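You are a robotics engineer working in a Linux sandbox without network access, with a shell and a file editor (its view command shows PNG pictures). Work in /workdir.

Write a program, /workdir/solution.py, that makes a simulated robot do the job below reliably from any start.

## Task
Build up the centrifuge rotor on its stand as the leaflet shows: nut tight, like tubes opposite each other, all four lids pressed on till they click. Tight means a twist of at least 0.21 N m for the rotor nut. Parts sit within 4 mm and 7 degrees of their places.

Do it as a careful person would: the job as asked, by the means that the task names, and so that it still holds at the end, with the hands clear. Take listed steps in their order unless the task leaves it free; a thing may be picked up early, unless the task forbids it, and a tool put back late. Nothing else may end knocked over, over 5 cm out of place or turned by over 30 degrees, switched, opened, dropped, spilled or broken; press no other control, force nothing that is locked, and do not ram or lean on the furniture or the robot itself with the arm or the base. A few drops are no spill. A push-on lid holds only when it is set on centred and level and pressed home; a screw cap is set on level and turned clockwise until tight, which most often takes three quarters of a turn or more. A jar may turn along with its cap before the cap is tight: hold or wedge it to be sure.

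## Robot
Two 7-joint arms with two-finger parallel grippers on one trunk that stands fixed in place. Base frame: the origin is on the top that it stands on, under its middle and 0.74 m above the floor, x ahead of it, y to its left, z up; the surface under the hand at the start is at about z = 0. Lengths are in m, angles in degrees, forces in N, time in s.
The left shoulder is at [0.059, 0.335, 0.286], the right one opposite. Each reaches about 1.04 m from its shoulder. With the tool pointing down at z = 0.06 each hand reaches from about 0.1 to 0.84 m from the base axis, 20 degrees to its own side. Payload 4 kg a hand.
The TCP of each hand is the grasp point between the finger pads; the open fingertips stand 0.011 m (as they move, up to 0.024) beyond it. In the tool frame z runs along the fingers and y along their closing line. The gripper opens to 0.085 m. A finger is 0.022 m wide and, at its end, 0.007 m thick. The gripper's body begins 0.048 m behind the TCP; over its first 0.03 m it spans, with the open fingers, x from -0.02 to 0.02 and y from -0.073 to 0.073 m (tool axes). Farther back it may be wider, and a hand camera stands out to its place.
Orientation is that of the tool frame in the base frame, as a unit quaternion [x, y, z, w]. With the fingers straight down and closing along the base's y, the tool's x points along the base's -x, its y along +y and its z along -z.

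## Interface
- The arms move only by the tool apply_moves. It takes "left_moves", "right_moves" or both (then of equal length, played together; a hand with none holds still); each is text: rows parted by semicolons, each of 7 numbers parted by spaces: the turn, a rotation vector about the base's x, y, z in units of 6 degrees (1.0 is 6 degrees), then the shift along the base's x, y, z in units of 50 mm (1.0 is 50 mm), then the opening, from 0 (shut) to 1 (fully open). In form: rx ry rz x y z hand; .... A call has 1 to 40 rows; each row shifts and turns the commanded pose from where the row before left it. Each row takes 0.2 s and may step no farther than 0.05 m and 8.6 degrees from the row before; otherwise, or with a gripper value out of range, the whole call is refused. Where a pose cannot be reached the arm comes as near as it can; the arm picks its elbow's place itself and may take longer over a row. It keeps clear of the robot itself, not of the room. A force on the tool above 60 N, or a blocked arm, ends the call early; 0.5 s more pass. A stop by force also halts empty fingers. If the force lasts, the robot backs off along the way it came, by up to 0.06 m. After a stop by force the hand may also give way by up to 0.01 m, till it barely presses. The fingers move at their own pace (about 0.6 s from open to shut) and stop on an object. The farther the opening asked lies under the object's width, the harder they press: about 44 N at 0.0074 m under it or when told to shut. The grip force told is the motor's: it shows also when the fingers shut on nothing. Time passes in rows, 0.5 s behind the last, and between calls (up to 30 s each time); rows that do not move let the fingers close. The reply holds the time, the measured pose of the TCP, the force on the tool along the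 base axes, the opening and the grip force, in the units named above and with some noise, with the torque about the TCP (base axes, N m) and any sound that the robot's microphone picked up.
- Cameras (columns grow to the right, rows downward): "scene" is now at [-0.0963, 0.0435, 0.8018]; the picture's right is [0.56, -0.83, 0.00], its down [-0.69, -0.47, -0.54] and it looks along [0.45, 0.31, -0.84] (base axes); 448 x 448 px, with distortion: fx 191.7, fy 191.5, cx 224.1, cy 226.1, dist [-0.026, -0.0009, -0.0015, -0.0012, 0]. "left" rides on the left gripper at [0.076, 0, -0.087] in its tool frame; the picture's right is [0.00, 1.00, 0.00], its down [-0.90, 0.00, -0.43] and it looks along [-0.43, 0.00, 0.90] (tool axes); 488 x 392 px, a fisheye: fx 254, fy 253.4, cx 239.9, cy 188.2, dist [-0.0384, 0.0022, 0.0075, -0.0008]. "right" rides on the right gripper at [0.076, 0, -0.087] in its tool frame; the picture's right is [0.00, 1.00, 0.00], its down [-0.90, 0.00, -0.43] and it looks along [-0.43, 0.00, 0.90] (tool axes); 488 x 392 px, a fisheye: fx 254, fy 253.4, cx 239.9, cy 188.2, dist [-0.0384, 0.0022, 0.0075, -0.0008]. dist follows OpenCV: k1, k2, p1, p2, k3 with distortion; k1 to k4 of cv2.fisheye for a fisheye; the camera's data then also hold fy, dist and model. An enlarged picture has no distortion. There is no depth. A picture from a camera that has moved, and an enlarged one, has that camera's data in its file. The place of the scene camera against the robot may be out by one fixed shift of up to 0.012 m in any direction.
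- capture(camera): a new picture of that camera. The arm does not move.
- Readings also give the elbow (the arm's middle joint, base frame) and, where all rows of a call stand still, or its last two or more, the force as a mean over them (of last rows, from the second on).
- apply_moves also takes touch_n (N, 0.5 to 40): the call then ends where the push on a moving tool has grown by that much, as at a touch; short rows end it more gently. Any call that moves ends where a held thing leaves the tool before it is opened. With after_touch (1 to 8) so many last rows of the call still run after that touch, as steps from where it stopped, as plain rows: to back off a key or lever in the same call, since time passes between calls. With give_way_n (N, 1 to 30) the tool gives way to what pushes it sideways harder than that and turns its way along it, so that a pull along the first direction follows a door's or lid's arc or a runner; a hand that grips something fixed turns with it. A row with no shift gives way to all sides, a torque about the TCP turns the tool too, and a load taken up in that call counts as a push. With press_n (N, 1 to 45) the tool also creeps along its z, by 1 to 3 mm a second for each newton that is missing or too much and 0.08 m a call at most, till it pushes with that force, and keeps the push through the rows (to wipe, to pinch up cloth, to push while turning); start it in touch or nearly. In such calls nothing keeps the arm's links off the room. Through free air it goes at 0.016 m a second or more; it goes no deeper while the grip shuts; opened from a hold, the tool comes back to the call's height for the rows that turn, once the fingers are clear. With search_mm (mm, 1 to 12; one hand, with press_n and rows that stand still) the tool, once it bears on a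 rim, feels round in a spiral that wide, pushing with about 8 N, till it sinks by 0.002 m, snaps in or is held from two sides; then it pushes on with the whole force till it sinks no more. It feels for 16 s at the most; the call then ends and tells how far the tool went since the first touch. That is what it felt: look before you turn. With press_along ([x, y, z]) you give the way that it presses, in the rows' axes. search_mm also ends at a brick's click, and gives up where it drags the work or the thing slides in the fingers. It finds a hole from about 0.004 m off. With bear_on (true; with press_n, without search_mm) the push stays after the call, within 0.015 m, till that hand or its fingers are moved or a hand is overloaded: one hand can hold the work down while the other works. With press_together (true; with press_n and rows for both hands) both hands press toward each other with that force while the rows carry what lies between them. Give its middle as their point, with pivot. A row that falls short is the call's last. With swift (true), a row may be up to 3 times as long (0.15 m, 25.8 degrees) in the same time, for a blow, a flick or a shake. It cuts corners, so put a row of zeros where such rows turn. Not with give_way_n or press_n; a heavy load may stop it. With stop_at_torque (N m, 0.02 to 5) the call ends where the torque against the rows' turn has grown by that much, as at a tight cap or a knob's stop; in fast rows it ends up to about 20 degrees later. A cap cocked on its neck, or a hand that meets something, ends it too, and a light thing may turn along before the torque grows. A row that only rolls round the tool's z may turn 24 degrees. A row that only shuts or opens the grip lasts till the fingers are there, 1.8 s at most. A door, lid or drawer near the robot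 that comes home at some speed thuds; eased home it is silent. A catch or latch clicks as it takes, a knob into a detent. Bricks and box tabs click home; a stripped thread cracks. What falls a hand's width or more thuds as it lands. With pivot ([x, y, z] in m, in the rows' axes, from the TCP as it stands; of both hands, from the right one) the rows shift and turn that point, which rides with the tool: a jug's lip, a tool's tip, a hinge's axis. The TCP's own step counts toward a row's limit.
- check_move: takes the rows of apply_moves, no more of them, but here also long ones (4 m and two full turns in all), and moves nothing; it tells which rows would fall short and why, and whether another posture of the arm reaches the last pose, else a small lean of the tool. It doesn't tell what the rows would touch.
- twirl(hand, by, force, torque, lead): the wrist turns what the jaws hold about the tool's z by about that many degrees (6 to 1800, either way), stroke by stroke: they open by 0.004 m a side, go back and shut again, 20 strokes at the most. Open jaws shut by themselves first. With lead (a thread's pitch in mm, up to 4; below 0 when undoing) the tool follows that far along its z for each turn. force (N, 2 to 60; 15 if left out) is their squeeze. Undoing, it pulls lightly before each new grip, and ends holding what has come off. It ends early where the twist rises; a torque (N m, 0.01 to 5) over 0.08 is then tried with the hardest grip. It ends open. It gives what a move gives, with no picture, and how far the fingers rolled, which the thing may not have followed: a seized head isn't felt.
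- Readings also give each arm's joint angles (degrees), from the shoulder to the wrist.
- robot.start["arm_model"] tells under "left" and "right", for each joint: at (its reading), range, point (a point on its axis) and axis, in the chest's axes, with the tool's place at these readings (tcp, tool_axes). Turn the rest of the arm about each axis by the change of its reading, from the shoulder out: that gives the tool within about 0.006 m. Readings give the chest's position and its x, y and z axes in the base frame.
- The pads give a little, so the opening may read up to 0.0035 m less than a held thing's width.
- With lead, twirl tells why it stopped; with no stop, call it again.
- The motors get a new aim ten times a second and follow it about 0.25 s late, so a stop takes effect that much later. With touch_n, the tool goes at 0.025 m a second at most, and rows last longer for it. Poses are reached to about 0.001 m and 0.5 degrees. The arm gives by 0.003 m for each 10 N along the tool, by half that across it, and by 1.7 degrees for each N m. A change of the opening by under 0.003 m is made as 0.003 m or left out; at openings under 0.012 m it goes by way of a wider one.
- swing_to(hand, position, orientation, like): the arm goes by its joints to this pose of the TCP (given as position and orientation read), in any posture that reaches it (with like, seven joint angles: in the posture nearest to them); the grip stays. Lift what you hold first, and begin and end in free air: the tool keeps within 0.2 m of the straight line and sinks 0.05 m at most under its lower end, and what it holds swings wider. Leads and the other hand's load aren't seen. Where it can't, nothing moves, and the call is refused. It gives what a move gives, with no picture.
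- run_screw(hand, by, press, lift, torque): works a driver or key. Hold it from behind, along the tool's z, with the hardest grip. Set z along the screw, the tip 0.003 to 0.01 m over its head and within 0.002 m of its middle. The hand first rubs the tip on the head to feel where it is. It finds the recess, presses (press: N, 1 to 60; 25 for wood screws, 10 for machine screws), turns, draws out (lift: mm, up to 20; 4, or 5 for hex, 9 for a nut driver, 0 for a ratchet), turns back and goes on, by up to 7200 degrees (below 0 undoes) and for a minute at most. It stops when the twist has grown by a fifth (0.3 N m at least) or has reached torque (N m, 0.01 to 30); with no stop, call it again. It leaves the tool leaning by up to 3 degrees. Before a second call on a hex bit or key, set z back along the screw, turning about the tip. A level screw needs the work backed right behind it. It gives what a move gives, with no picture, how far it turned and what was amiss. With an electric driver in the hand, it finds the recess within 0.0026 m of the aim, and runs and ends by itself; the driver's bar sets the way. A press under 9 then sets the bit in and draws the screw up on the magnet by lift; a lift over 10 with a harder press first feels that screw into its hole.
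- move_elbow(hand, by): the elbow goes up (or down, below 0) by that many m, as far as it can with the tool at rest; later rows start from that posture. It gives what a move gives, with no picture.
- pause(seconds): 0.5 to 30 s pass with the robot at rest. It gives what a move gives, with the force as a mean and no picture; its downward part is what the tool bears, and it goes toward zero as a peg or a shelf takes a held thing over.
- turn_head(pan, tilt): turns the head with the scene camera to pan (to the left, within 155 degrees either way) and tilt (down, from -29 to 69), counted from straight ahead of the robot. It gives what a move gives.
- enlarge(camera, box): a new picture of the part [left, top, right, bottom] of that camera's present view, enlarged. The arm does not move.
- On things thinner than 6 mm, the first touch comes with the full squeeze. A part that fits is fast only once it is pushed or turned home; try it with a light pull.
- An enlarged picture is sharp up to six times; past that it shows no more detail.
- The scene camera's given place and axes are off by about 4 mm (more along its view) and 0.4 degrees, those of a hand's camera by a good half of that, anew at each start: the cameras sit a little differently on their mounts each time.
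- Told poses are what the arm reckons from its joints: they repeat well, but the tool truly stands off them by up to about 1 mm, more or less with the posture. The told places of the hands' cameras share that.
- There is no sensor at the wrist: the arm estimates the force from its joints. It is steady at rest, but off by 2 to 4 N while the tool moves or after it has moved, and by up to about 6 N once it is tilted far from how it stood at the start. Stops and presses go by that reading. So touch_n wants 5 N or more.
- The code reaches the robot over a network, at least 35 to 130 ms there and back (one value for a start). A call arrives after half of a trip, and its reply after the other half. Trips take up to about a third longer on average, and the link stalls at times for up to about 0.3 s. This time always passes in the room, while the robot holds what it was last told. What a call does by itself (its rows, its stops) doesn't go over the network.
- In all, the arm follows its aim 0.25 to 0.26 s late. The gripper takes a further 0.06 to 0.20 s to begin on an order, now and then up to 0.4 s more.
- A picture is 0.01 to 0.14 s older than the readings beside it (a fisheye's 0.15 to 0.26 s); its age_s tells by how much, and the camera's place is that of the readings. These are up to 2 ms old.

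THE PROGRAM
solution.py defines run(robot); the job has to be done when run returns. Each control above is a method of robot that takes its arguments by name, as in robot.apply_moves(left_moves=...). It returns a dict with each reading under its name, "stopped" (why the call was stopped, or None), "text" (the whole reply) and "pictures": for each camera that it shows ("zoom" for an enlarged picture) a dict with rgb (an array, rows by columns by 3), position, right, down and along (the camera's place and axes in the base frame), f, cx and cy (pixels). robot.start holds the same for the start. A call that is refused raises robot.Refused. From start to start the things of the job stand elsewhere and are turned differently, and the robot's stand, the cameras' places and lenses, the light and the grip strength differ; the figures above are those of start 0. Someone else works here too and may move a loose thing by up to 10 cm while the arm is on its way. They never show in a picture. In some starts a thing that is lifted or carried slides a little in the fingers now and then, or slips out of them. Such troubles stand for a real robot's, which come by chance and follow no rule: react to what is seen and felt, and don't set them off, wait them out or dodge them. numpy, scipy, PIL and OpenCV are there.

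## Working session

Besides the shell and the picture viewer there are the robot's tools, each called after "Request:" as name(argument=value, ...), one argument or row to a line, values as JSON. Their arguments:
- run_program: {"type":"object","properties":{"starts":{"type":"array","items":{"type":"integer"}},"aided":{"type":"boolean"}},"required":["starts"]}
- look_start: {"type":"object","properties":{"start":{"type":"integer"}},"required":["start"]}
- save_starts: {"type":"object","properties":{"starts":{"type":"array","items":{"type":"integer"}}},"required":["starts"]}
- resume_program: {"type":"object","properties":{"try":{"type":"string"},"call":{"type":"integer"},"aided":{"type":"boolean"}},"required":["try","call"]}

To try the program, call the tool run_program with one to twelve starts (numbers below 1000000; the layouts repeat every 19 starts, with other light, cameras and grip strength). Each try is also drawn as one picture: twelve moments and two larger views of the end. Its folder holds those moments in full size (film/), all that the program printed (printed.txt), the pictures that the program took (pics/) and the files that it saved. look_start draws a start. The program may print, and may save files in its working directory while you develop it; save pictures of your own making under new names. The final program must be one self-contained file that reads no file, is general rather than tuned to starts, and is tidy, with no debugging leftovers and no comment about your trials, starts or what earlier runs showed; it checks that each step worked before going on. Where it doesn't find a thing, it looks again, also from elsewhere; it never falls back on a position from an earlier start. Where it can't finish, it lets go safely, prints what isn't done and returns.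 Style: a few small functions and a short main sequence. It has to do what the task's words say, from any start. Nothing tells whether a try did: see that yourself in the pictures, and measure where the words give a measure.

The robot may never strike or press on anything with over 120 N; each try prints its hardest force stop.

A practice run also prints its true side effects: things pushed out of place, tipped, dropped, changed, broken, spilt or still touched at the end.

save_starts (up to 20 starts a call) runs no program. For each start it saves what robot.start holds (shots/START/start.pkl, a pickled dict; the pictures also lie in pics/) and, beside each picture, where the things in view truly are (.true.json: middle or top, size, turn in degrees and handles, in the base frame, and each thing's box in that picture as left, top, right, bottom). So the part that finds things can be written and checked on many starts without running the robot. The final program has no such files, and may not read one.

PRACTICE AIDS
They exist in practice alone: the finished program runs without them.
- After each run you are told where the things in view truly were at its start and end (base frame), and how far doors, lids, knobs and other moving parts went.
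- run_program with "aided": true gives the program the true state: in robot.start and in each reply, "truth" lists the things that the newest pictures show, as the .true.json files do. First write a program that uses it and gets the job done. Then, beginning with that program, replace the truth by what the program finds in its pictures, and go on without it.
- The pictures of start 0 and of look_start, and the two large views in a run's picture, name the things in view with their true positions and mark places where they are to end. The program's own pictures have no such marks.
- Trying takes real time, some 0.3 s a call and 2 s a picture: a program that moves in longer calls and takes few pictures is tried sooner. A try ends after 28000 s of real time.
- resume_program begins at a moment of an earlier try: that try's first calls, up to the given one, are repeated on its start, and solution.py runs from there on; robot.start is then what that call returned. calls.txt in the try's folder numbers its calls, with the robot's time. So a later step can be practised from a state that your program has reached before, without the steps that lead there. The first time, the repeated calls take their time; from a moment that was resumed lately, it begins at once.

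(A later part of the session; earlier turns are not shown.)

```bash
cd /workdir; grep -n "PLAN\|PRINT\|REFUSED\|STOCK\|CAL" runs/024_start46/log.txt | cut -c1-220; echo; grep -n "PLAN\|PRINT\|REFUSED\|CAL" runs/024_start50/log.txt | cut -c1-220; sed -n 30,110p runs/024_start50/log.txt | cut -c1-200
```

```text
11:STOCK [('stand', '[602.5 309.0]', 0.88), ('rack', '[370.0 214.0]', 0.39), ('yoke', '[857.5 371.5]', 0.32), ('nut', '[445.0 311.5]', 0.74), ('bucket', '[167.5 459.0]', 0.64), ('bucket', '[417.5 456.5]', 0.63), ('bucket
24:CAL None [1.0 -0.2 -0.1] [-0.2   0.04  0.09]
25:STOCK [('stand', '[600.0 306.5]', 0.85), ('rack', '[370.0 211.5]', 0.4), ('yoke', '[857.5 369.0]', 0.33), ('nut', '[442.5 309.0]', 0.71), ('bucket', '[415.0 454.0]', 0.61), ('bucket', '[165.0 456.5]', 0.6), ('bucket',
26:PLAN yoke direct at [857.5 369.0 17.0] tilt 0 yaw -1 pitch 20 roll 0
53:PLAN nut direct at [442.5 309.0 9.0] tilt 0 yaw -60 pitch 10 roll 0
97:PLAN bucket direct at [495.0 584.0 40.0] tilt 0 yaw 20 pitch 10 roll 0
101:PLAN bucket direct at [494.1 579.6 40.0] tilt 0 yaw 47 pitch 0 roll 0
129:PLAN bucket direct at [407.5 551.5 40.0] tilt 0 yaw -20 pitch 15 roll 0
133:PLAN bucket direct at [406.4 550.4 40.0] tilt 0 yaw -17 pitch 15 roll 0
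161:PLAN bucket direct at [415.0 454.0 40.0] tilt 0 yaw 160 pitch 15 roll 0
165:PLAN bucket direct at [417.5 454.6 40.0] tilt 0 yaw 168 pitch 15 roll 0
195:PLAN bucket direct at [165.0 456.5 40.0] tilt 0 yaw -160 pitch 25 roll 0
199:PLAN bucket direct at [166.8 457.5 40.0] tilt 0 yaw -133 pitch 20 roll 0
229:PLAN narrow adapter direct at [595.0 491.5 44.0] tilt 0 yaw 40 pitch 0 roll 0
256:PLAN narrow adapter direct at [685.0 604.0 44.0] tilt 0 yaw 20 pitch 10 roll 0
283:PLAN wide adapter direct at [607.5 559.0 44.0] tilt 0 yaw 20 pitch 0 roll 0
310:PLAN wide adapter direct at [807.5 521.5 44.0] tilt 0 yaw 10 pitch 20 roll 0
337:PLAN narrow tube direct at [402.5 239.0 57.5] tilt 0 yaw -10 pitch 0 roll 0
364:PLAN narrow tube direct at [340.0 249.0 57.5] tilt 0 yaw -20 pitch 0 roll 0
391:PLAN wide tube direct at [292.5 516.5 57.5] tilt 0 yaw 40 pitch 0 roll 0
418:PLAN wide tube direct at [162.5 336.5 57.5] tilt 0 yaw -150 pitch 35 roll 0
445:PLAN lid direct at [707.5 481.5 30.0] tilt 0 yaw 10 pitch 5 roll 0
486:PLAN lid direct at [300.0 439.0 30.0] tilt 0 yaw 180 pitch 10 roll 0
527:PLAN lid direct at [245.0 186.5 30.0] tilt 0 yaw 160 pitch 15 roll 0
567:PLAN lid direct at [1030.0 489.0 30.0] tilt 0 yaw 10 pitch 55 roll 0
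608:PRINT The rotor is built up.

24:CAL None [1.3 -1.1 -4.0] [-0.31 -0.09 -0.01]
26:PLAN yoke direct at [835.0 271.5 17.0] tilt 0 yaw -1 pitch 20 roll 0
53:PLAN nut direct at [682.5 559.0 9.0] tilt 0 yaw 20 pitch 5 roll 0
97:PLAN bucket direct at [582.5 559.0 40.0] tilt 0 yaw -20 pitch 15 roll 0
101:PLAN bucket direct at [582.4 560.6 40.0] tilt 0 yaw -34 pitch 15 roll 0
129:PLAN bucket direct at [295.0 411.5 40.0] tilt 0 yaw 160 pitch 15 roll 0
133:PLAN bucket direct at [293.9 410.9 40.0] tilt 0 yaw -133 pitch 15 roll 0
161:PLAN bucket direct at [290.0 506.5 40.0] tilt 0 yaw 160 pitch 10 roll 0
165:PLAN bucket direct at [288.8 505.6 40.0] tilt 0 yaw 160 pitch 10 roll 0
193:PLAN bucket direct at [407.5 376.5 40.0] tilt 0 yaw -160 pitch 15 roll 0
197:PLAN bucket direct at [407.0 374.5 40.0] tilt 0 yaw -157 pitch 15 roll 0
227:PLAN narrow adapter direct at [550.0 456.5 44.0] tilt 0 yaw 10 pitch 0 roll 0
254:PLAN narrow adapter direct at [817.5 486.5 44.0] tilt 0 yaw 10 pitch 20 roll 0
281:PLAN wide adapter direct at [447.5 576.5 44.0] tilt 0 yaw 30 pitch 0 roll 0
308:PLAN wide adapter direct at [675.0 451.5 44.0] tilt 0 yaw 10 pitch 5 roll 0
335:PLAN narrow tube direct at [405.0 299.0 57.5] tilt 0 yaw -10 pitch 0 roll 0
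362:PLAN narrow tube direct at [340.0 296.5 57.5] tilt 0 yaw -10 pitch 0 roll 0
389:PLAN wide tube direct at [170.0 191.5 57.5] tilt 0 yaw 140 pitch 20 roll 0
418:PLAN wide tube direct at [160.0 356.5 57.5] tilt 0 yaw -140 pitch 35 roll 0
445:PLAN lid direct at [395.0 469.0 30.0] tilt 0 yaw 20 pitch 0 roll 0
489:PLAN lid direct at [912.5 424.0 30.0] tilt 0 yaw 10 pitch 30 roll 0
531:PLAN lid direct at [187.5 279.0 30.0] tilt 0 yaw 140 pitch 25 roll 0
574:PLAN lid direct at [915.0 546.5 30.0] tilt 0 yaw 10 pitch 35 roll 0
617:PRINT The rotor is built up.
49 apply  t=124.0/136 p=[832.7 269.2 70.9] F=[-0.1 0.2 1.5] w=52.5  
50 apply {'touch_n': 8} t=126.0/138 p=[831.7 268.8 42.1] F=[-0.4 0.0 1.5] w=52.5  
   51 fit yoke score 0.36 foot [836.5 268.5 -0.7] d=[0.7 -0.4 -0.7][0.0 0.0 0.0] truth-fit [-0.5 -0.5 0.7] tilt 0
52 apply  t=127.2/140 p=[831.9 268.2 43.0] F=[-0.2 -0.6 3.2] w=39.7  
53 apply  t=129.8/144 p=[831.2 268.7 211.9] F=[0.4 -0.1 -3.3] w=39.7  
54 apply  t=133.1/148 p=[536.6 260.6 212.9] F=[0.3 0.9 -3.3] w=39.7  
   55 fit stand score 0.41 foot [601.6 285.2 0.0] d=[1.6 -1.3 0.0][0.0 0.0 0.0] truth-fit [-0.6 -0.2 0.0] tilt 0
   56 fit yoke held score 0.39 foot [540.8 262.5 169.3] d=[-0.6 0.0 -0.6][0.0 0.1 0.2] truth-fit [0.3 -0.5 0.7] tilt 0
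   56 fit yoke held score 0.39 foot [540.8 262.5 169.3] d=[-0.6 0.0 -0.6][0.0 0.1 0.2] truth-fit [0.3 -0.5 0.7] tilt 0
57 apply  t=135.6/153 p=[597.7 283.5 213.8] F=[-1.5 -0.6 -3.9] w=39.7  
58 apply {'touch_n': 10} t=138.2/156 p=[597.3 283.2 167.2] F=[-0.8 0.7 -3.6] w=39.7  
   59 fit yoke held score 0.39 foot [601.3 285.0 123.7] d=[0.2 0.1 0.1][0.0 0.4 0.2] truth-fit [-0.2 -0.9 1.3] tilt 0
   59 fit yoke held score 0.39 foot [601.3 285.0 123.6] d=[0.2 0.1 0.0][0.0 0.4 0.2] truth-fit [-0.2 -0.9 1.4] tilt 0
60 apply {'touch_n': 10} t=140.4/160 p=[597.6 283.4 160.3] F=[-0.1 0.6 -2.7] w=39.7  
61 apply {'touch_n': 10} t=143.6/164 p=[597.7 283.8 104.3] F=[-3.2 0.3 5.0] w=39.7  
62 apply  t=145.0/166 p=[597.8 283.7 104.6] F=[-0.1 1.7 1.0] w=52.1  
63 apply  t=147.0/167 p=[597.4 283.4 240.5] F=[-0.3 0.2 0.2] w=52.1  
64 apply  t=148.3/168 p=[577.5 275.1 309.8] F=[0.5 0.8 -0.5] w=52.1  
65 swing  t=150.6/170 p=[601.8 285.2 309.8] F=[-0.7 0.0 0.9] w=52.1 q=[5, 33, 1, 60, 0, 87, -14] 
66 apply  t=152.3/171 p=[563.8 324.5 220.2] F=[-0.5 0.0 0.9] w=85.3  
68 apply  t=154.0/173 p=[580.2 234.8 219.8] F=[-0.4 0.4 0.6] w=85.3  
   69 fit yoke 2v score 0.50 foot [601.0 285.5 60.7] d=[-0.3 0.6 -0.3][0.0 0.0 -0.0] truth-fit [-0.0 -0.5 0.3] tilt 0
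70 apply  t=156.4/176 p=[579.6 235.4 309.7] F=[-0.7 -0.3 -0.3] w=85.3  
PLAN nut direct at [682.5 559.0 9.0] tilt 0 yaw 20 pitch 5 roll 0
71 swing  t=158.8/178 p=[669.5 555.1 310.0] F=[-0.1 -0.4 1.1] w=85.3 q=[-20, 48, 0, 33, -1, 94, 1] 
72 apply  t=160.8/179 p=[682.0 557.8 164.7] F=[-0.1 0.0 2.3] w=85.3  
   74 fit nut score 0.59 foot [681.5 558.0 0.0] d=[-1.0 -1.0 0.0][0.0 0.0 0.0] truth-fit [0.5 0.0 0.0] tilt 0
75 apply  t=163.5/183 p=[679.8 558.1 52.0] F=[0.5 0.3 0.4] w=44.3  
76 apply {'touch_n': 8} t=165.4/184 p=[680.8 557.5 24.8] F=[0.0 -0.3 1.1] w=44.3  
   77 fit nut score 0.44 foot [681.9 558.4 0.1] d=[0.4 0.4 0.1][0.0 0.0 0.0] truth-fit [0.1 -0.4 -0.1] tilt 0
78 apply  t=166.7/187 p=[680.8 557.6 24.9] F=[-0.3 -0.2 1.1] w=31.9  
79 apply  t=170.3/191 p=[645.0 435.2 195.1] F=[-1.0 1.1 0.0] w=31.9  
80 apply  t=172.7/194 p=[540.1 285.4 195.5] F=[-0.8 0.6 0.7] w=31.9  
   81 fit yoke score 0.54 foot [601.2 285.5 61.0] d=[0.2 -0.1 0.0][0.0 0.0 0.1] truth-fit [-0.2 -0.5 0.0] tilt 0
   82 fit nut held score 0.47 foot [541.6 285.3 170.3] d=[-0.7 0.1 -0.3][0.0 0.8 0.0] truth-fit [-0.6 -0.3 -0.3] tilt 0
   82 fit nut held score 0.47 foot [541.6 285.3 170.3] d=[-0.7 0.1 -0.3][-0.0 0.8 -0.0] truth-fit [-0.6 -0.3 -0.3] tilt 0
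83 apply  t=175.1/199 p=[599.6 285.6 194.4] F=[-0.7 0.2 -1.0] w=31.9  
84 apply {'touch_n': 10} t=177.7/202 p=[600.1 285.7 148.9] F=[-0.4 -0.7 0.9] w=31.9  
   85 fit nut held score 0.40 foot [601.7 285.1 124.5] d=[-0.3 0.5 0.8][-0.0 -0.3 -0.0] truth-fit [-0.7 -0.1 -0.5] tilt 0
   85 fit nut held score 0.41 foot [601.7 285.1 124.6] d=[-0.3 0.5 0.9][-0.0 -0.4 0.0] truth-fit [-0.8 -0.1 -0.6] tilt 0
86 apply {'touch_n': 10} t=179.7/206 p=[599.8 286.6 140.8] F=[0.4 0.0 0.7] w=31.9  
87 apply {'touch_n': 10} t=181.3/208 p=[599.7 285.7 129.2] F=[-0.7 -0.1 2.6] w=31.9  ["stopped in row 2 (left hand): the force on the tool changed by as much as was asked; the commanded pose now lies 
88 apply  t=182.3/209 p=[599.7 285.7 129.2] F=[-0.7 -0.1 2.0] w=44.1  
89 apply  t=184.2/210 p=[599.3 285.5 269.0] F=[-0.7 -0.4 0.1] w=44.1  
90 apply  t=185.4/211 p=[596.8 286.1 310.3] F=[-0.3 0.0 -0.5] w=44.1  
91 swing  t=186.6/212 p=[600.8 285.4 310.0] F=[-1.1 0.5 0.5] w=44.1 q=[4, 33, 0, 61, 0, 86, -4] 
92 apply  t=188.4/213 p=[571.4 331.0 220.1] F=[-0.2 -1.0 0.2] w=84.8  
94 apply  t=190.1/215 p=[571.2 240.0 219.4] F=[-0.8 0.5 0.6] w=84.8  
   95 fit nut 2v score 0.47 foot [601.2 285.3 105.5] d=[0.0 -0.2 1.5][0.0 0.0 -0.0] truth-fit [-0.2 -0.3 -1.5] tilt 0
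96 apply  t=192.4/218 p=[571.6 240.1 311.0] F=[-1.5 0.7 -0.5] w=84.8  
97 swing  t=193.5/219 p=[601.8 285.6 309.7] F=[-0.7 -1.1 0.3] w=84.8 q=[5, 33, 0, 60, 0, 87, -4] 
98 apply  t=194.7/220 p=[601.2 285.3 270.4] F=[0.5 -0.1 -0.6] w=85.3  
   99 fit nut score 0.52 foot [601.1 285.4 105.5] d=[-0.1 0.0 0.0][0.0 0.0 0.0] truth-fit [-0.1 -0.4 -1.5] tilt 0
100 apply  t=196.7/222 p=[600.5 285.0 156.9] F=[-0.8 -0.4 1.2] w=44.1  
101 apply {'touch_n': 8} t=198.6/224 p=[600.8 285.2 130.2] F=[-1.7 -0.2 1.3] w=44.1  
   102 fit nut score 0.46 foot [601.6 285.5 104.8] d=[0.4 0.3 -0.7][0.0 0.0 0.0] truth-fit [-0.6 -0.5 -0.8] tilt 0
103 twirl {'by': 720} t=249.1/282 p=[600.8 285.8 127.7] F=[-0.3 0.2 0.2] w=48.1  ['fingers rolled: 720.0', 'strokes: 5']
104 twirl {'by': 720} t=308.7/347 p=[600.8 285.9 124.5] F=[-0.8 0.0 0.7] w=48.1  ['fingers rolled: 720.0', 'strokes: 5']
105 twirl {'by': 720} t=368.5/417 p=[600.6 286.2 121.9] F=[-0.9 -0.3 1.0] w=48.1  ['fingers rolled: 720.0', 'strokes: 5']
106 twirl {'by': 720} t=390.9/447 p=[600.7 285.9 121.8] F=[-0.2 -0.6 -0.2] w=48.1  ['fingers rolled: 21.0', 'strokes: 2', 'stopped: the twist at the wrist rose to the torque asked for']
107 apply  t=392.9/449 p=[600.1 286.0 262.5] F=[-1.1 0.4 -0.1] w=44.1  
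108 apply  t=394.1/449 p=[599.9 286.1 309.2] F=[-0.5 -1.3 0.7] w=44.1  
109 swing  t=396.0/451 p=[601.3 285.8 309.8] F=[-0.5 -0.1 -0.1] w=44.1 q=[5, 33, 0, 61, 0, 86, -4] 
110 apply  t=397.8/452 p=[571.3 330.1 220.1] F=[-0.6 1.1 1.3] w=84.8  
112 apply  t=399.5/454 p=[571.2 240.0 220.0] F=[-1.7 0.5 -0.1] w=84.8  
   113 fit nut 2v score 0.39 foot [601.2 285.3 95.9] d=[0.1 -0.2 0.9][0.0 0.0 -0.0] truth-fit [-0.2 -0.3 -0.9] tilt 0
114 apply  t=401.7/457 p=[571.2 240.3 310.5] F=[0.3 0.3 -0.2] w=84.8  
PLAN bucket direct at [582.5 559.0 40.0] tilt 0 yaw -20 pitch 15 roll 0
115 swing  t=405.9/460 p=[557.5 568.6 310.0] F=[-0.6 -0.4 0.4] w=84.8 q=[-33, 27, -2, 73, -12, 71, 55] 
116 apply  t=407.5/461 p=[580.4 558.7 217.5] F=[0.0 -0.5 0.3] w=84.8  
   117 fit bucket score 0.51 foot [582.4 560.6 0.0] d=[-0.1 1.6 0.0][0.0 0.0 -14.0] truth-fit [0.6 0.4 -0.0] tilt 0
PLAN bucket direct at [582.4 560.6 40.0] tilt 0 yaw -34 pitch 15 roll 0
118 apply  t=409.5/463 p=[579.5 559.2 310.2] F=[-0.4 -0.1 0.6] w=84.8  
119 swing  t=411.1/464 p=[560.3 575.3 310.2] F=[-0.1 0.1 2.0] w=84.8 q=[-34, 30, 0, 68, -14, 77, 70] 
120 apply  t=412.7/465 p=[580.1 562.3 217.1] F=[-0.5 -0.4 0.9] w=84.8  
   122 fit bucket score 0.51 foot [582.3 560.9 0.0] d=[-0.2 0.3 0.0][0.0 0.0 0.0] truth-fit [0.7 0.1 -0.0] tilt 0
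123 apply  t=415.6/470 p=[580.2 562.3 116.3] F=[0.3 0.1 0.9] w=65.9  
124 apply {'touch_n': 8} t=417.9/471 p=[580.2 562.3 77.1] F=[-1.1 -0.6 1.5] w=65.9  
   125 fit bucket score 0.47 foot [583.0 560.6 -0.1] d=[0.8 -0.2 -0.1][0.0 0.0 0.0] truth-fit [-0.0 0.4 0.1] tilt 0
126 apply  t=419.4/473 p=[580.2 562.4 77.3] F=[-1.6 0.3 1.3] w=54.0  
127 apply  t=422.8/476 p=[587.1 462.1 247.3] F=[-0.2 -1.1 -1.7] w=54.0  
```

View /workdir/runs/024_start46/film.png

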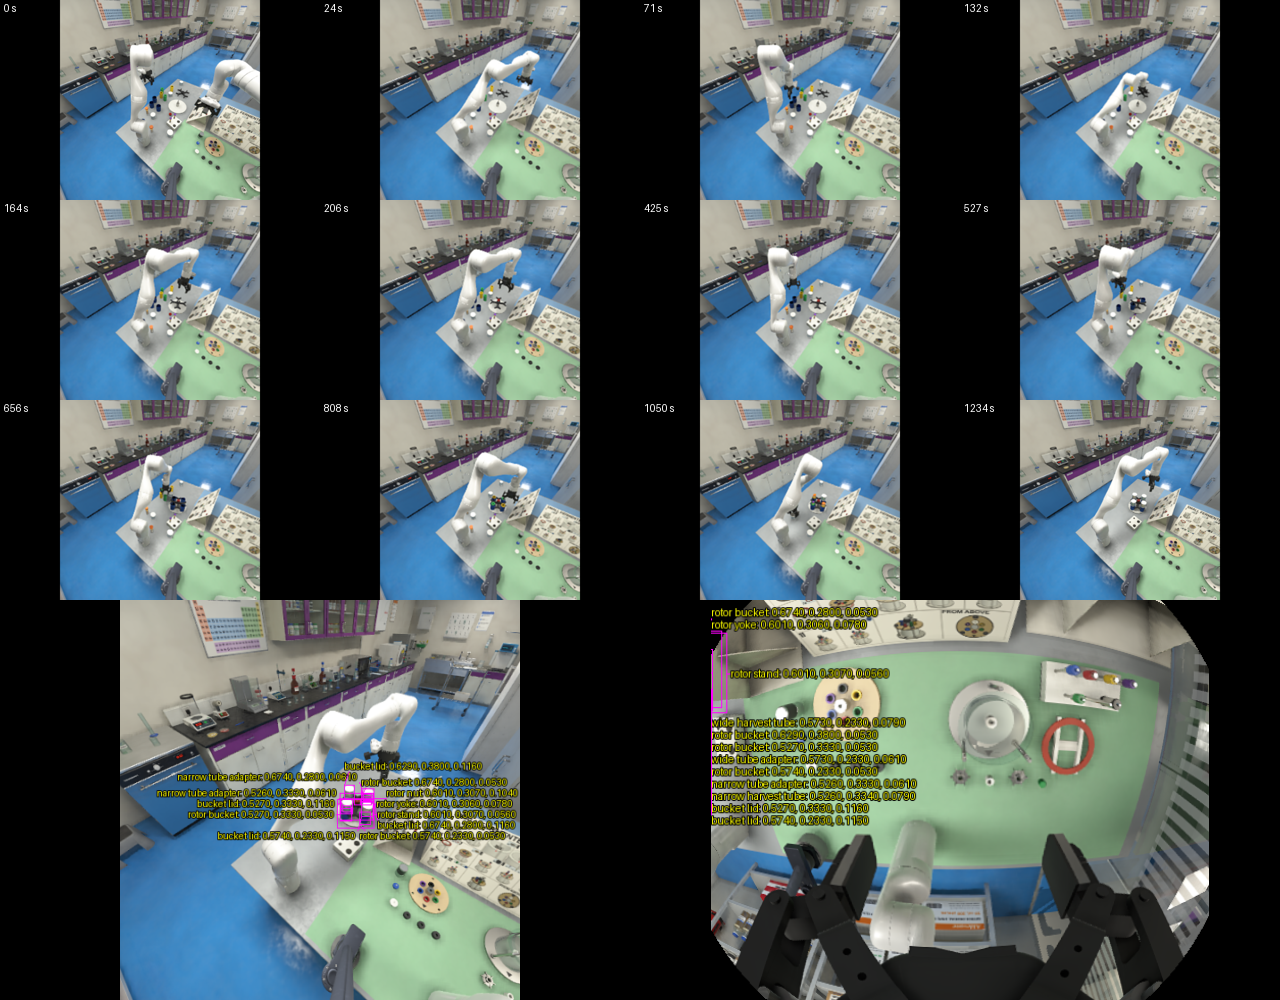

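Request:
run_program(
  starts=[57,58,59,60,61,62,63,64],
  aided=true,
)

```text
start 57: the program ran to its end; ended at 1215 s after 621 calls; force stops 0; side effects: none; picture: runs/025_start57/film.png
truly, at the start (base frame, m): rotor stand middle [0.587, 0.311, 0.056], turned -178.0 degrees; rotor yoke middle [0.838, 0.263, 0.017], turned -175.0 degrees; rotor bucket middle [0.416, 0.378, 0.04], turned 17.0 degrees; wide tube adapter middle [0.562, 0.469, 0.044], turned -102.0 degrees; wide harvest tube middle [0.429, 0.217, 0.063], turned 180.0 degrees; rotor bucket middle [0.476, 0.496, 0.04], turned 157.0 degrees; narrow tube adapter middle [0.99, 0.448, 0.044], turned 66.0 degrees; narrow harvest tube middle [0.429, 0.273, 0.063], turned 180.0 degrees; rotor bucket middle [0.226, 0.517, 0.04], turned 97.0 degrees; wide tube adapter middle [0.748, 0.439, 0.044], turned -115.0 degrees; wide harvest tube middle [0.266, 0.324, 0.058], turned -169.0 degrees; rotor bucket middle [0.272, 0.175, 0.04], turned -150.0 degrees; narrow tube adapter middle [0.713, 0.568, 0.044], turned -13.0 degrees; narrow harvest tube middle [0.365, 0.273, 0.063], turned 180.0 degrees; rotor nut middle [0.337, 0.562, 0.009], turned -123.0 degrees; bucket lid middle [0.581, 0.548, 0.03], turned 4.0 degrees
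truly, at the end (base frame, m): rotor stand middle [0.587, 0.311, 0.056], turned -178.0 degrees; rotor yoke middle [0.587, 0.31, 0.078], turned 162.0 degrees; rotor bucket middle [0.514, 0.336, 0.053], turned -18.0 degrees; rotor bucket middle [0.662, 0.286, 0.053], turned -18.0 degrees; narrow tube adapter middle [0.514, 0.336, 0.061], turned 109.0 degrees; rotor bucket middle [0.564, 0.236, 0.053], turned -108.0 degrees; wide tube adapter middle [0.564, 0.236, 0.061], turned -112.0 degrees; wide harvest tube middle [0.564, 0.236, 0.079], turned 143.0 degrees; narrow tube adapter middle [0.663, 0.285, 0.061], turned -42.0 degrees; narrow harvest tube middle [0.513, 0.336, 0.079], turned -168.0 degrees; rotor nut middle [0.587, 0.311, 0.104], turned -83.0 degrees; bucket lid middle [0.662, 0.286, 0.116], turned -24.0 degrees; bucket lid middle [0.514, 0.336, 0.116], turned 28.0 degrees; bucket lid middle [0.613, 0.384, 0.116], turned -88.0 degrees; bucket lid middle [0.564, 0.236, 0.116], turned -85.0 degrees; tube holder middle [0.397, 0.245, 0.023], turned -180.0 degrees
87 Looking again: the nut did not go in
621 The rotor is built up.

start 58: the program ran to its end; ended at 1228 s after 643 calls; force stops 0; side effects: none; picture: runs/025_start58/film.png
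truly, at the start (base frame, m): rotor stand middle [0.541, 0.267, 0.056], turned 180.0 degrees; rotor yoke middle [0.782, 0.224, 0.017], turned -177.0 degrees; rotor bucket middle [0.371, 0.425, 0.04], turned -101.0 degrees; wide tube adapter middle [0.668, 0.524, 0.044], turned -85.0 degrees; wide harvest tube middle [0.242, 0.299, 0.058], turned 29.0 degrees; rotor bucket middle [0.365, 0.312, 0.04], turned -14.0 degrees; narrow tube adapter middle [0.851, 0.507, 0.044], turned 174.0 degrees; narrow harvest tube middle [0.386, 0.228, 0.063], turned 178.0 degrees; rotor bucket middle [0.581, 0.51, 0.04], turned -82.0 degrees; wide tube adapter middle [0.774, 0.468, 0.044], turned 33.0 degrees; wide harvest tube middle [0.184, 0.274, 0.058], turned -79.0 degrees; rotor bucket middle [0.141, 0.196, 0.04], turned 84.0 degrees; narrow tube adapter middle [0.725, 0.384, 0.044], turned -57.0 degrees; narrow harvest tube middle [0.322, 0.23, 0.063], turned 178.0 degrees; rotor nut middle [0.5, 0.441, 0.009], turned 166.0 degrees; bucket lid middle [0.16, 0.447, 0.03], turned 11.0 degrees
truly, at the end (base frame, m): rotor stand middle [0.541, 0.267, 0.056], turned 180.0 degrees; rotor yoke middle [0.541, 0.267, 0.078], turned -157.0 degrees; rotor bucket middle [0.512, 0.34, 0.053], turned 113.0 degrees; wide tube adapter middle [0.512, 0.339, 0.061], turned -109.0 degrees; wide harvest tube middle [0.512, 0.339, 0.079], turned 152.0 degrees; rotor bucket middle [0.469, 0.236, 0.053], turned 22.0 degrees; narrow tube adapter middle [0.469, 0.235, 0.061], turned -137.0 degrees; rotor bucket middle [0.613, 0.296, 0.053], turned -157.0 degrees; wide tube adapter middle [0.573, 0.194, 0.061], turned -4.0 degrees; wide harvest tube middle [0.573, 0.193, 0.079], turned 23.0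 degrees; rotor bucket middle [0.572, 0.195, 0.053], turned 113.0 degrees; narrow tube adapter middle [0.612, 0.296, 0.061], turned -54.0 degrees; narrow harvest tube middle [0.468, 0.235, 0.079], turned -179.0 degrees; rotor nut middle [0.541, 0.267, 0.104], turned 142.0 degrees; bucket lid middle [0.512, 0.34, 0.116], turned 104.0 degrees; bucket lid middle [0.469, 0.236, 0.116], turned 27.0 degrees
225 Looking again: the bucket did not go in
238 Looking again: the bucket did not go in
461 Looking again: the wide tube did not go in
643 The rotor is built up.

start 59: the program ran to its end; ended at 1437 s after 698 calls; force stops 0; side effects: none; picture: runs/025_start59/film.png
truly, at the start (base frame, m): rotor stand middle [0.6, 0.32, 0.056], turned 180.0 degrees; rotor yoke middle [0.867, 0.284, 0.017], turned -179.0 degrees; rotor bucket middle [0.424, 0.554, 0.04], turned -22.0 degrees; wide tube adapter middle [0.766, 0.436, 0.044], turned -87.0 degrees; wide harvest tube middle [0.728, 0.168, 0.058], turned 90.0 degrees; rotor bucket middle [0.519, 0.558, 0.04], turned -173.0 degrees; narrow tube adapter middle [0.612, 0.518, 0.044], turned 78.0 degrees; narrow harvest tube middle [0.38, 0.313, 0.063], turned -164.0 degrees; rotor bucket middle [0.37, 0.437, 0.04], turned 7.0 degrees; wide tube adapter middle [0.838, 0.569, 0.044], turned -149.0 degrees; wide harvest tube middle [0.178, 0.25, 0.058], turned 85.0 degrees; rotor bucket middle [0.192, 0.336, 0.04], turned -14.0 degrees; narrow tube adapter middle [0.744, 0.509, 0.044], turned -140.0 degrees; narrow harvest tube middle [0.319, 0.296, 0.063], turned -164.0 degrees; rotor nut middle [0.678, 0.577, 0.009], turned 78.0 degrees; bucket lid middle [0.23, 0.541, 0.03], turned 177.0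 degrees
truly, at the end (base frame, m): rotor stand middle [0.6, 0.32, 0.056], turned 180.0 degrees; rotor yoke middle [0.6, 0.321, 0.078], turned -130.0 degrees; rotor bucket middle [0.549, 0.261, 0.053], turned -130.0 degrees; wide tube adapter middle [0.54, 0.37, 0.061], turned -120.0 degrees; wide harvest tube middle [0.541, 0.369, 0.079], turned 101.0 degrees; rotor bucket middle [0.651, 0.38, 0.053], turned -130.0 degrees; narrow tube adapter middle [0.652, 0.379, 0.061], turned 56.0 degrees; narrow harvest tube middle [0.651, 0.38, 0.079], turned -154.0 degrees; rotor bucket middle [0.54, 0.37, 0.053], turned 140.0 degrees; wide tube adapter middle [0.659, 0.269, 0.061], turned 162.0 degrees; wide harvest tube middle [0.659, 0.268, 0.079], turned -175.0 degrees; rotor bucket middle [0.659, 0.27, 0.053], turned 140.0 degrees; narrow tube adapter middle [0.55, 0.261, 0.061], turned -141.0 degrees; narrow harvest tube middle [0.549, 0.26, 0.079], turned -164.0 degrees; rotor nut middle [0.6, 0.32, 0.104], turned 50.0 degrees; bucket lid middle [0.651, 0.38, 0.116], turned 57.0 degrees
219 Looking again: swing_to was refused: it found no way there; nothing moved
220 Looking again: swing_to was refused: it found no way there; nothing moved
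221 Looking again: swing_to was refused: it found no way there; nothing moved
623 Looking again: swing_to was refused: it found no way there; nothing moved
624 Looking again: swing_to was refused: it found no way there; nothing moved
625 Looking again: swing_to was refused: it found no way there; nothing moved
698 The rotor is built up.

start 60: the program ran to its end; ended at 1900 s after 839 calls; force stops 0; side effects: rot adapter2 is still touched; picture: runs/025_start60/film.png
truly, at the start (base frame, m): rotor stand middle [0.602, 0.292, 0.056], turned -174.0 degrees; rotor yoke middle [0.84, 0.262, 0.017], turned 176.0 degrees; rotor bucket middle [0.509, 0.51, 0.04], turned 4.0 degrees; wide tube adapter middle [0.63, 0.507, 0.044], turned -173.0 degrees; wide harvest tube middle [0.441, 0.342, 0.058], turned -68.0 degrees; rotor bucket middle [0.32, 0.457, 0.04], turned 99.0 degrees; narrow tube adapter middle [0.699, 0.458, 0.044], turned -150.0 degrees; narrow harvest tube middle [0.437, 0.265, 0.063], turned 175.0 degrees; rotor bucket middle [0.162, 0.325, 0.04], turned -179.0 degrees; wide tube adapter middle [0.965, 0.403, 0.044], turned -179.0 degrees; wide harvest tube middle [0.239, 0.33, 0.058], turned 3.0 degrees; rotor bucket middle [0.236, 0.403, 0.04], turned 0.0 degrees; narrow tube adapter middle [0.729, 0.551, 0.044], turned -8.0 degrees; narrow harvest tube middle [0.373, 0.27, 0.063], turned 175.0 degrees; rotor nut middle [0.445, 0.466, 0.009], turned 173.0 degrees; bucket lid middle [0.399, 0.546, 0.03], turned 3.0 degrees
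truly, at the end (base frame, m): rotor stand middle [0.602, 0.292, 0.056], turned -174.0 degrees; rotor yoke middle [0.603, 0.292, 0.078], turned -160.0 degrees; rotor bucket middle [0.578, 0.366, 0.053], turned -70.0 degrees; wide tube adapter middle [0.529, 0.265, 0.061], turned 158.0 degrees; wide harvest tube middle [0.441, 0.342, 0.058], turned -68.0 degrees; rotor bucket middle [0.63, 0.219, 0.053], turned -70.0 degrees; narrow tube adapter middle [0.578, 0.366, 0.061], turned -174.0 degrees; narrow harvest tube middle [0.437, 0.265, 0.063], turned 175.0 degrees; rotor bucket middle [0.677, 0.317, 0.053], turned 19.0 degrees; wide tube adapter middle [0.162, 0.45, 0.306], turned 145.0 degrees; wide harvest tube middle [0.239, 0.33, 0.058], turned 3.0 degrees; rotor bucket middle [0.529, 0.266, 0.053], turned -161.0 degrees; narrow tube adapter middle [0.631, 0.219, 0.061], turned -51.0 degrees; narrow harvest tube middle [0.373, 0.27, 0.063], turned 175.0 degrees; rotor nut middle [0.602, 0.292, 0.104], turned 104.0 degrees; bucket lid middle [0.399, 0.546, 0.03], turned 3.0 degrees
214 Looking again: the hand fell short (None)
245 Looking again: the hand fell short (None)
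283 Looking again: the hand fell short (None)
321 Looking again: the hand fell short (None)
359 Looking again: the hand fell short (None)
397 Looking again: the hand fell short (None)
587 Looking again: the wide adapter is not home
620 Looking again: swing_to was refused: it found no way there; nothing moved
652 Looking again: swing_to was refused: it found no way there; nothing moved
684 Looking again: swing_to was refused: it found no way there; nothing moved
716 Looking again: swing_to was refused: it found no way there; nothing moved
748 Looking again: swing_to was refused: it found no way there; nothing moved
807 Looking again: swing_to was refused: it found no way there; nothing moved
839 Looking again: swing_to was refused: it found no way there; nothing moved
839 Not fitted: wide adapter, narrow tube, narrow tube, wide tube, wide tube, lid, lid, lid, lid

start 61: the program ran to its end; ended at 1624 s after 597 calls; force stops 0; side effects: none; picture: runs/025_start61/film.png
truly, at the start (base frame, m): rotor stand middle [0.59, 0.298, 0.056], turned -89.0 degrees; rotor yoke middle [0.829, 0.259, 0.017], turned 99.0 degrees; rotor bucket middle [0.49, 0.499, 0.04], turned 49.0 degrees; wide tube adapter middle [0.819, 0.564, 0.044], turned -26.0 degrees; wide harvest tube middle [0.422, 0.416, 0.058], turned -22.0 degrees; rotor bucket middle [0.358, 0.536, 0.04], turned 42.0 degrees; narrow tube adapter middle [0.61, 0.463, 0.044], turned -20.0 degrees; narrow harvest tube middle [0.421, 0.287, 0.063], turned 180.0 degrees; rotor bucket middle [0.169, 0.205, 0.04], turned 24.0 degrees; wide tube adapter middle [0.9, 0.503, 0.044], turned 180.0 degrees; wide harvest tube middle [0.272, 0.276, 0.058], turned -18.0 degrees; rotor bucket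 middle [0.298, 0.383, 0.04], turned 51.0 degrees; narrow tube adapter middle [0.742, 0.49, 0.044], turned -123.0 degrees; narrow harvest tube middle [0.357, 0.288, 0.063], turned 180.0 degrees; rotor nut middle [0.884, 0.444, 0.009], turned -109.0 degrees; bucket lid middle [0.199, 0.538, 0.03], turned -72.0 degrees
truly, at the end (base frame, m): rotor stand middle [0.59, 0.298, 0.056], turned -89.0 degrees; rotor yoke middle [0.591, 0.298, 0.078], turned 70.0 degrees; rotor bucket middle [0.664, 0.272, 0.053], turned 160.0 degrees; wide tube adapter middle [0.819, 0.564, 0.044], turned -26.0 degrees; wide harvest tube middle [0.421, 0.413, 0.058], turned -23.0 degrees; rotor bucket middle [0.374, 0.441, 0.027], turned 55.0 degrees; narrow tube adapter middle [0.61, 0.463, 0.044], turned -20.0 degrees; narrow harvest tube middle [0.421, 0.287, 0.063], turned 180.0 degrees; rotor bucket middle [0.619, 0.371, 0.053], turned -110.0 degrees; wide tube adapter middle [0.9, 0.503, 0.044], turned 180.0 degrees; wide harvest tube middle [0.272, 0.276, 0.058], turned -18.0 degrees; rotor bucket middle [0.518, 0.325, 0.053], turned -21.0 degrees; narrow tube adapter middle [0.742, 0.49, 0.044], turned -123.0 degrees; narrow harvest tube middle [0.357, 0.288, 0.063], turned 180.0 degrees; rotor nut middle [0.59, 0.298, 0.104], turned -96.0 degrees; bucket lid middle [0.199, 0.538, 0.03], turned -72.0 degrees
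157 Looking again: the bucket has slipped out
265 Looking again: the hand fell short (stopped in row 2 (left hand): the force on the tool changed by as much as was asked; the commanded pose now lies on the row's line, as far along as the tool got)
314 Looking again: the hand fell short (stopped in row 2 (left hand): the force on the tool changed by as much as was asked; the commanded pose now lies on the row's line, as far along as the tool got)
362 Looking again: the hand fell short (stopped in row 2 (left hand): the force on the tool changed by as much as was asked; the commanded pose now lies on the row's line, as far along as the tool got)
410 Looking again: the hand fell short (stopped in row 2 (left hand): the force on the tool changed by as much as was asked; the commanded pose now lies on the row's line, as far along as the tool got)
458 Looking again: the hand fell short (stopped in row 2 (left hand): the force on the tool changed by as much as was asked; the commanded pose now lies on the row's line, as far along as the tool got)
506 Looking again: the hand fell short (stopped in row 2 (left hand): the force on the tool changed by as much as was asked; the commanded pose now lies on the row's line, as far along as the tool got)
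554 Looking again: the hand fell short (stopped in row 2 (left hand): the force on the tool changed by as much as was asked; the commanded pose now lies on the row's line, as far along as the tool got)
596 Looking again: the bucket is not where it was
597 Not fitted: bucket, narrow adapter, narrow adapter, wide adapter, wide adapter, narrow tube, narrow tube, wide tube, wide tube, lid, lid, lid, lid

start 62: the program ran to its end; ended at 1274 s after 623 calls; force stops 0; side effects: none; picture: runs/025_start62/film.png
truly, at the start (base frame, m): rotor stand middle [0.611, 0.328, 0.056], turned -179.0 degrees; rotor yoke middle [0.879, 0.274, 0.017], turned -176.0 degrees; rotor bucket middle [0.354, 0.559, 0.04], turned -53.0 degrees; wide tube adapter middle [0.719, 0.56, 0.044], turned 138.0 degrees; wide harvest tube middle [0.308, 0.259, 0.058], turned -103.0 degrees; rotor bucket middle [0.462, 0.55, 0.04], turned -105.0 degrees; narrow tube adapter middle [0.801, 0.435, 0.044], turned -166.0 degrees; narrow harvest tube middle [0.447, 0.241, 0.063], turned 172.0 degrees; rotor bucket middle [0.452, 0.456, 0.04], turned 171.0 degrees; wide tube adapter middle [0.849, 0.518, 0.044], turned -29.0 degrees; wide harvest tube middle [0.308, 0.334, 0.058], turned -177.0 degrees; rotor bucket middle [0.329, 0.412, 0.04], turned -108.0 degrees; narrow tube adapter middle [0.572, 0.521, 0.044], turned 60.0 degrees; narrow harvest tube middle [0.384, 0.25, 0.063], turned 172.0 degrees; rotor nut middle [0.448, 0.357, 0.009], turned 148.0 degrees; bucket lid middle [0.218, 0.278, 0.03], turned -165.0 degrees
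truly, at the end (base frame, m): rotor stand middle [0.611, 0.328, 0.056], turned -179.0 degrees; rotor yoke middle [0.611, 0.328, 0.078], turned -128.0 degrees; rotor bucket middle [0.66, 0.389, 0.053], turned 53.0 degrees; rotor bucket middle [0.551, 0.377, 0.053], turned -38.0 degrees; narrow tube adapter middle [0.564, 0.265, 0.061], turned -150.0 degrees; rotor bucket middle [0.565, 0.266, 0.053], turned 52.0 degrees; wide tube adapter middle [0.673, 0.281, 0.061], turned -64.0 degrees; rotor bucket middle [0.674, 0.281, 0.053], turned 142.0 degrees; narrow tube adapter middle [0.66, 0.39, 0.061], turned 49.0 degrees; narrow harvest tube middle [0.564, 0.264, 0.079], turned 175.0 degrees; rotor nut middle [0.611, 0.328, 0.104], turned 33.0 degrees; bucket lid middle [0.565, 0.266, 0.116], turned 88.0 degrees; bucket lid middle [0.66, 0.39, 0.116], turned 78.0 degrees; bucket lid middle [0.551, 0.376, 0.116], turned 114.0 degrees; bucket lid middle [0.674, 0.281, 0.116], turned -179.0 degrees; rotor leaflet middle [0.687, 0.028, 0.133], turned -179.0 degrees
87 Looking again: the nut did not go in
623 The rotor is built up.

start 63: the program ran to its end; ended at 944 s after 448 calls; force stops 0; side effects: none; picture: runs/025_start63/film.png
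truly, at the start (base frame, m): rotor stand middle [0.455, -0.124, 0.056], turned 0.0 degrees; rotor yoke middle [0.226, -0.064, 0.017], turned 85.0 degrees; rotor bucket middle [0.529, -0.285, 0.04], turned 89.0 degrees; wide tube adapter middle [0.519, -0.374, 0.044], turned -177.0 degrees; wide harvest tube middle [0.672, -0.138, 0.058], turned 64.0 degrees; rotor bucket middle [0.68, -0.237, 0.04], turned 14.0 degrees; narrow tube adapter middle [0.322, -0.28, 0.044], turned 79.0 degrees; narrow harvest tube middle [0.63, -0.052, 0.063], turned 0.0 degrees; rotor bucket middle [0.631, -0.332, 0.04], turned 98.0 degrees; wide tube adapter middle [0.432, -0.324, 0.044], turned 179.0 degrees; wide harvest tube middle [0.767, -0.019, 0.058], turned -49.0 degrees; rotor bucket middle [0.859, -0.075, 0.04], turned 20.0 degrees; narrow tube adapter middle [0.158, -0.274, 0.044], turned 5.0 degrees; narrow harvest tube middle [0.694, -0.052, 0.063], turned 0.0 degrees; rotor nut middle [0.28, -0.218, 0.009], turned 169.0 degrees; bucket lid middle [0.872, -0.184, 0.03], turned 151.0 degrees
truly, at the end (base frame, m): rotor stand middle [0.455, -0.124, 0.056], turned 0.0 degrees; rotor yoke middle [0.454, -0.124, 0.078], turned 10.0 degrees; rotor bucket middle [0.442, -0.047, 0.053], turned 101.0 degrees; wide tube adapter middle [0.519, -0.374, 0.044], turned -177.0 degrees; wide harvest tube middle [0.672, -0.138, 0.058], turned 64.0 degrees; rotor bucket middle [0.531, -0.11, 0.053], turned -169.0 degrees; narrow tube adapter middle [0.322, -0.28, 0.044], turned 79.0 degrees; narrow harvest tube middle [0.63, -0.052, 0.063], turned 0.0 degrees; rotor bucket middle [0.378, -0.138, 0.053], turned 10.0 degrees; wide tube adapter middle [0.432, -0.324, 0.044], turned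 179.0 degrees; wide harvest tube middle [0.767, -0.019, 0.058], turned -49.0 degrees; rotor bucket middle [0.469, -0.202, 0.052], turned -124.0 degrees; narrow tube adapter middle [0.158, -0.274, 0.044], turned 5.0 degrees; narrow harvest tube middle [0.694, -0.052, 0.063], turned 0.0 degrees; rotor nut middle [0.455, -0.124, 0.104], turned -106.0 degrees; bucket lid middle [0.872, -0.184, 0.03], turned 151.0 degrees
258 Looking again: the bucket is not home
289 Looking again: the bucket is not home
305 Looking again: the hand fell short (stopped in row 3 (right hand): the force on the tool changed by as much as was asked; the commanded pose now lies on the row's line, as far along as the tool got)
338 Looking again: the bucket is not home
369 Looking again: the bucket is not home
385 Looking again: the hand fell short (stopped in row 3 (right hand): the force on the tool changed by as much as was asked; the commanded pose now lies on the row's line, as far along as the tool got)
417 Looking again: the bucket is not home
447 Looking again: the bucket is not home
448 Not fitted: bucket, narrow adapter, narrow adapter, wide adapter, wide adapter, narrow tube, narrow tube, wide tube, wide tube, lid, lid, lid, lid

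start 64: the program ran to its end; ended at 1190 s after 613 calls; force stops 0; side effects: none; picture: runs/025_start64/film.png
truly, at the start (base frame, m): rotor stand middle [0.614, 0.197, 0.056], turned 170.0 degrees; rotor yoke middle [0.874, 0.178, 0.017], turned -109.0 degrees; rotor bucket middle [0.608, 0.382, 0.04], turned -100.0 degrees; wide tube adapter middle [0.708, 0.371, 0.044], turned -72.0 degrees; wide harvest tube middle [0.223, 0.093, 0.058], turned 118.0 degrees; rotor bucket middle [0.405, 0.371, 0.04], turned -95.0 degrees; narrow tube adapter middle [0.839, 0.463, 0.044], turned 64.0 degrees; narrow harvest tube middle [0.44, 0.212, 0.063], turned -178.0 degrees; rotor bucket middle [0.32, 0.308, 0.04], turned -170.0 degrees; wide tube adapter middle [0.465, 0.445, 0.044], turned -96.0 degrees; wide harvest tube middle [0.179, 0.205, 0.058], turned 139.0 degrees; rotor bucket middle [0.231, 0.314, 0.04], turned 91.0 degrees; narrow tube adapter middle [0.685, 0.465, 0.044], turned -55.0 degrees; narrow harvest tube middle [0.376, 0.21, 0.063], turned -178.0 degrees; rotor nut middle [0.251, 0.382, 0.009], turned -76.0 degrees; bucket lid middle [0.372, 0.452, 0.03], turned 179.0 degrees
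truly, at the end (base frame, m): rotor stand middle [0.614, 0.197, 0.056], turned 170.0 degrees; rotor yoke middle [0.614, 0.197, 0.078], turned -70.0 degrees; rotor bucket middle [0.589, 0.27, 0.053], turned -70.0 degrees; wide tube adapter middle [0.688, 0.225, 0.061], turned -83.0 degrees; wide harvest tube middle [0.542, 0.169, 0.079], turned 137.0 degrees; rotor bucket middle [0.542, 0.17, 0.053], turned 20.0 degrees; narrow tube adapter middle [0.642, 0.124, 0.061], turned 17.0 degrees; narrow harvest tube middle [0.589, 0.269, 0.079], turned -169.0 degrees; rotor bucket middle [0.642, 0.124, 0.053], turned 110.0 degrees; wide tube adapter middle [0.542, 0.17, 0.061], turned -131.0 degrees; rotor bucket middle [0.688, 0.224, 0.053], turned -160.0 degrees; narrow tube adapter middle [0.589, 0.27, 0.061], turned -74.0 degrees; narrow harvest tube middle [0.641, 0.124, 0.079], turned -179.0 degrees; rotor nut middle [0.614, 0.197, 0.104], turned -15.0 degrees; bucket lid middle [0.589, 0.27, 0.116], turned 160.0 degrees; bucket lid middle [0.542, 0.17, 0.116], turned -87.0 degrees
613 The rotor is built up.
```

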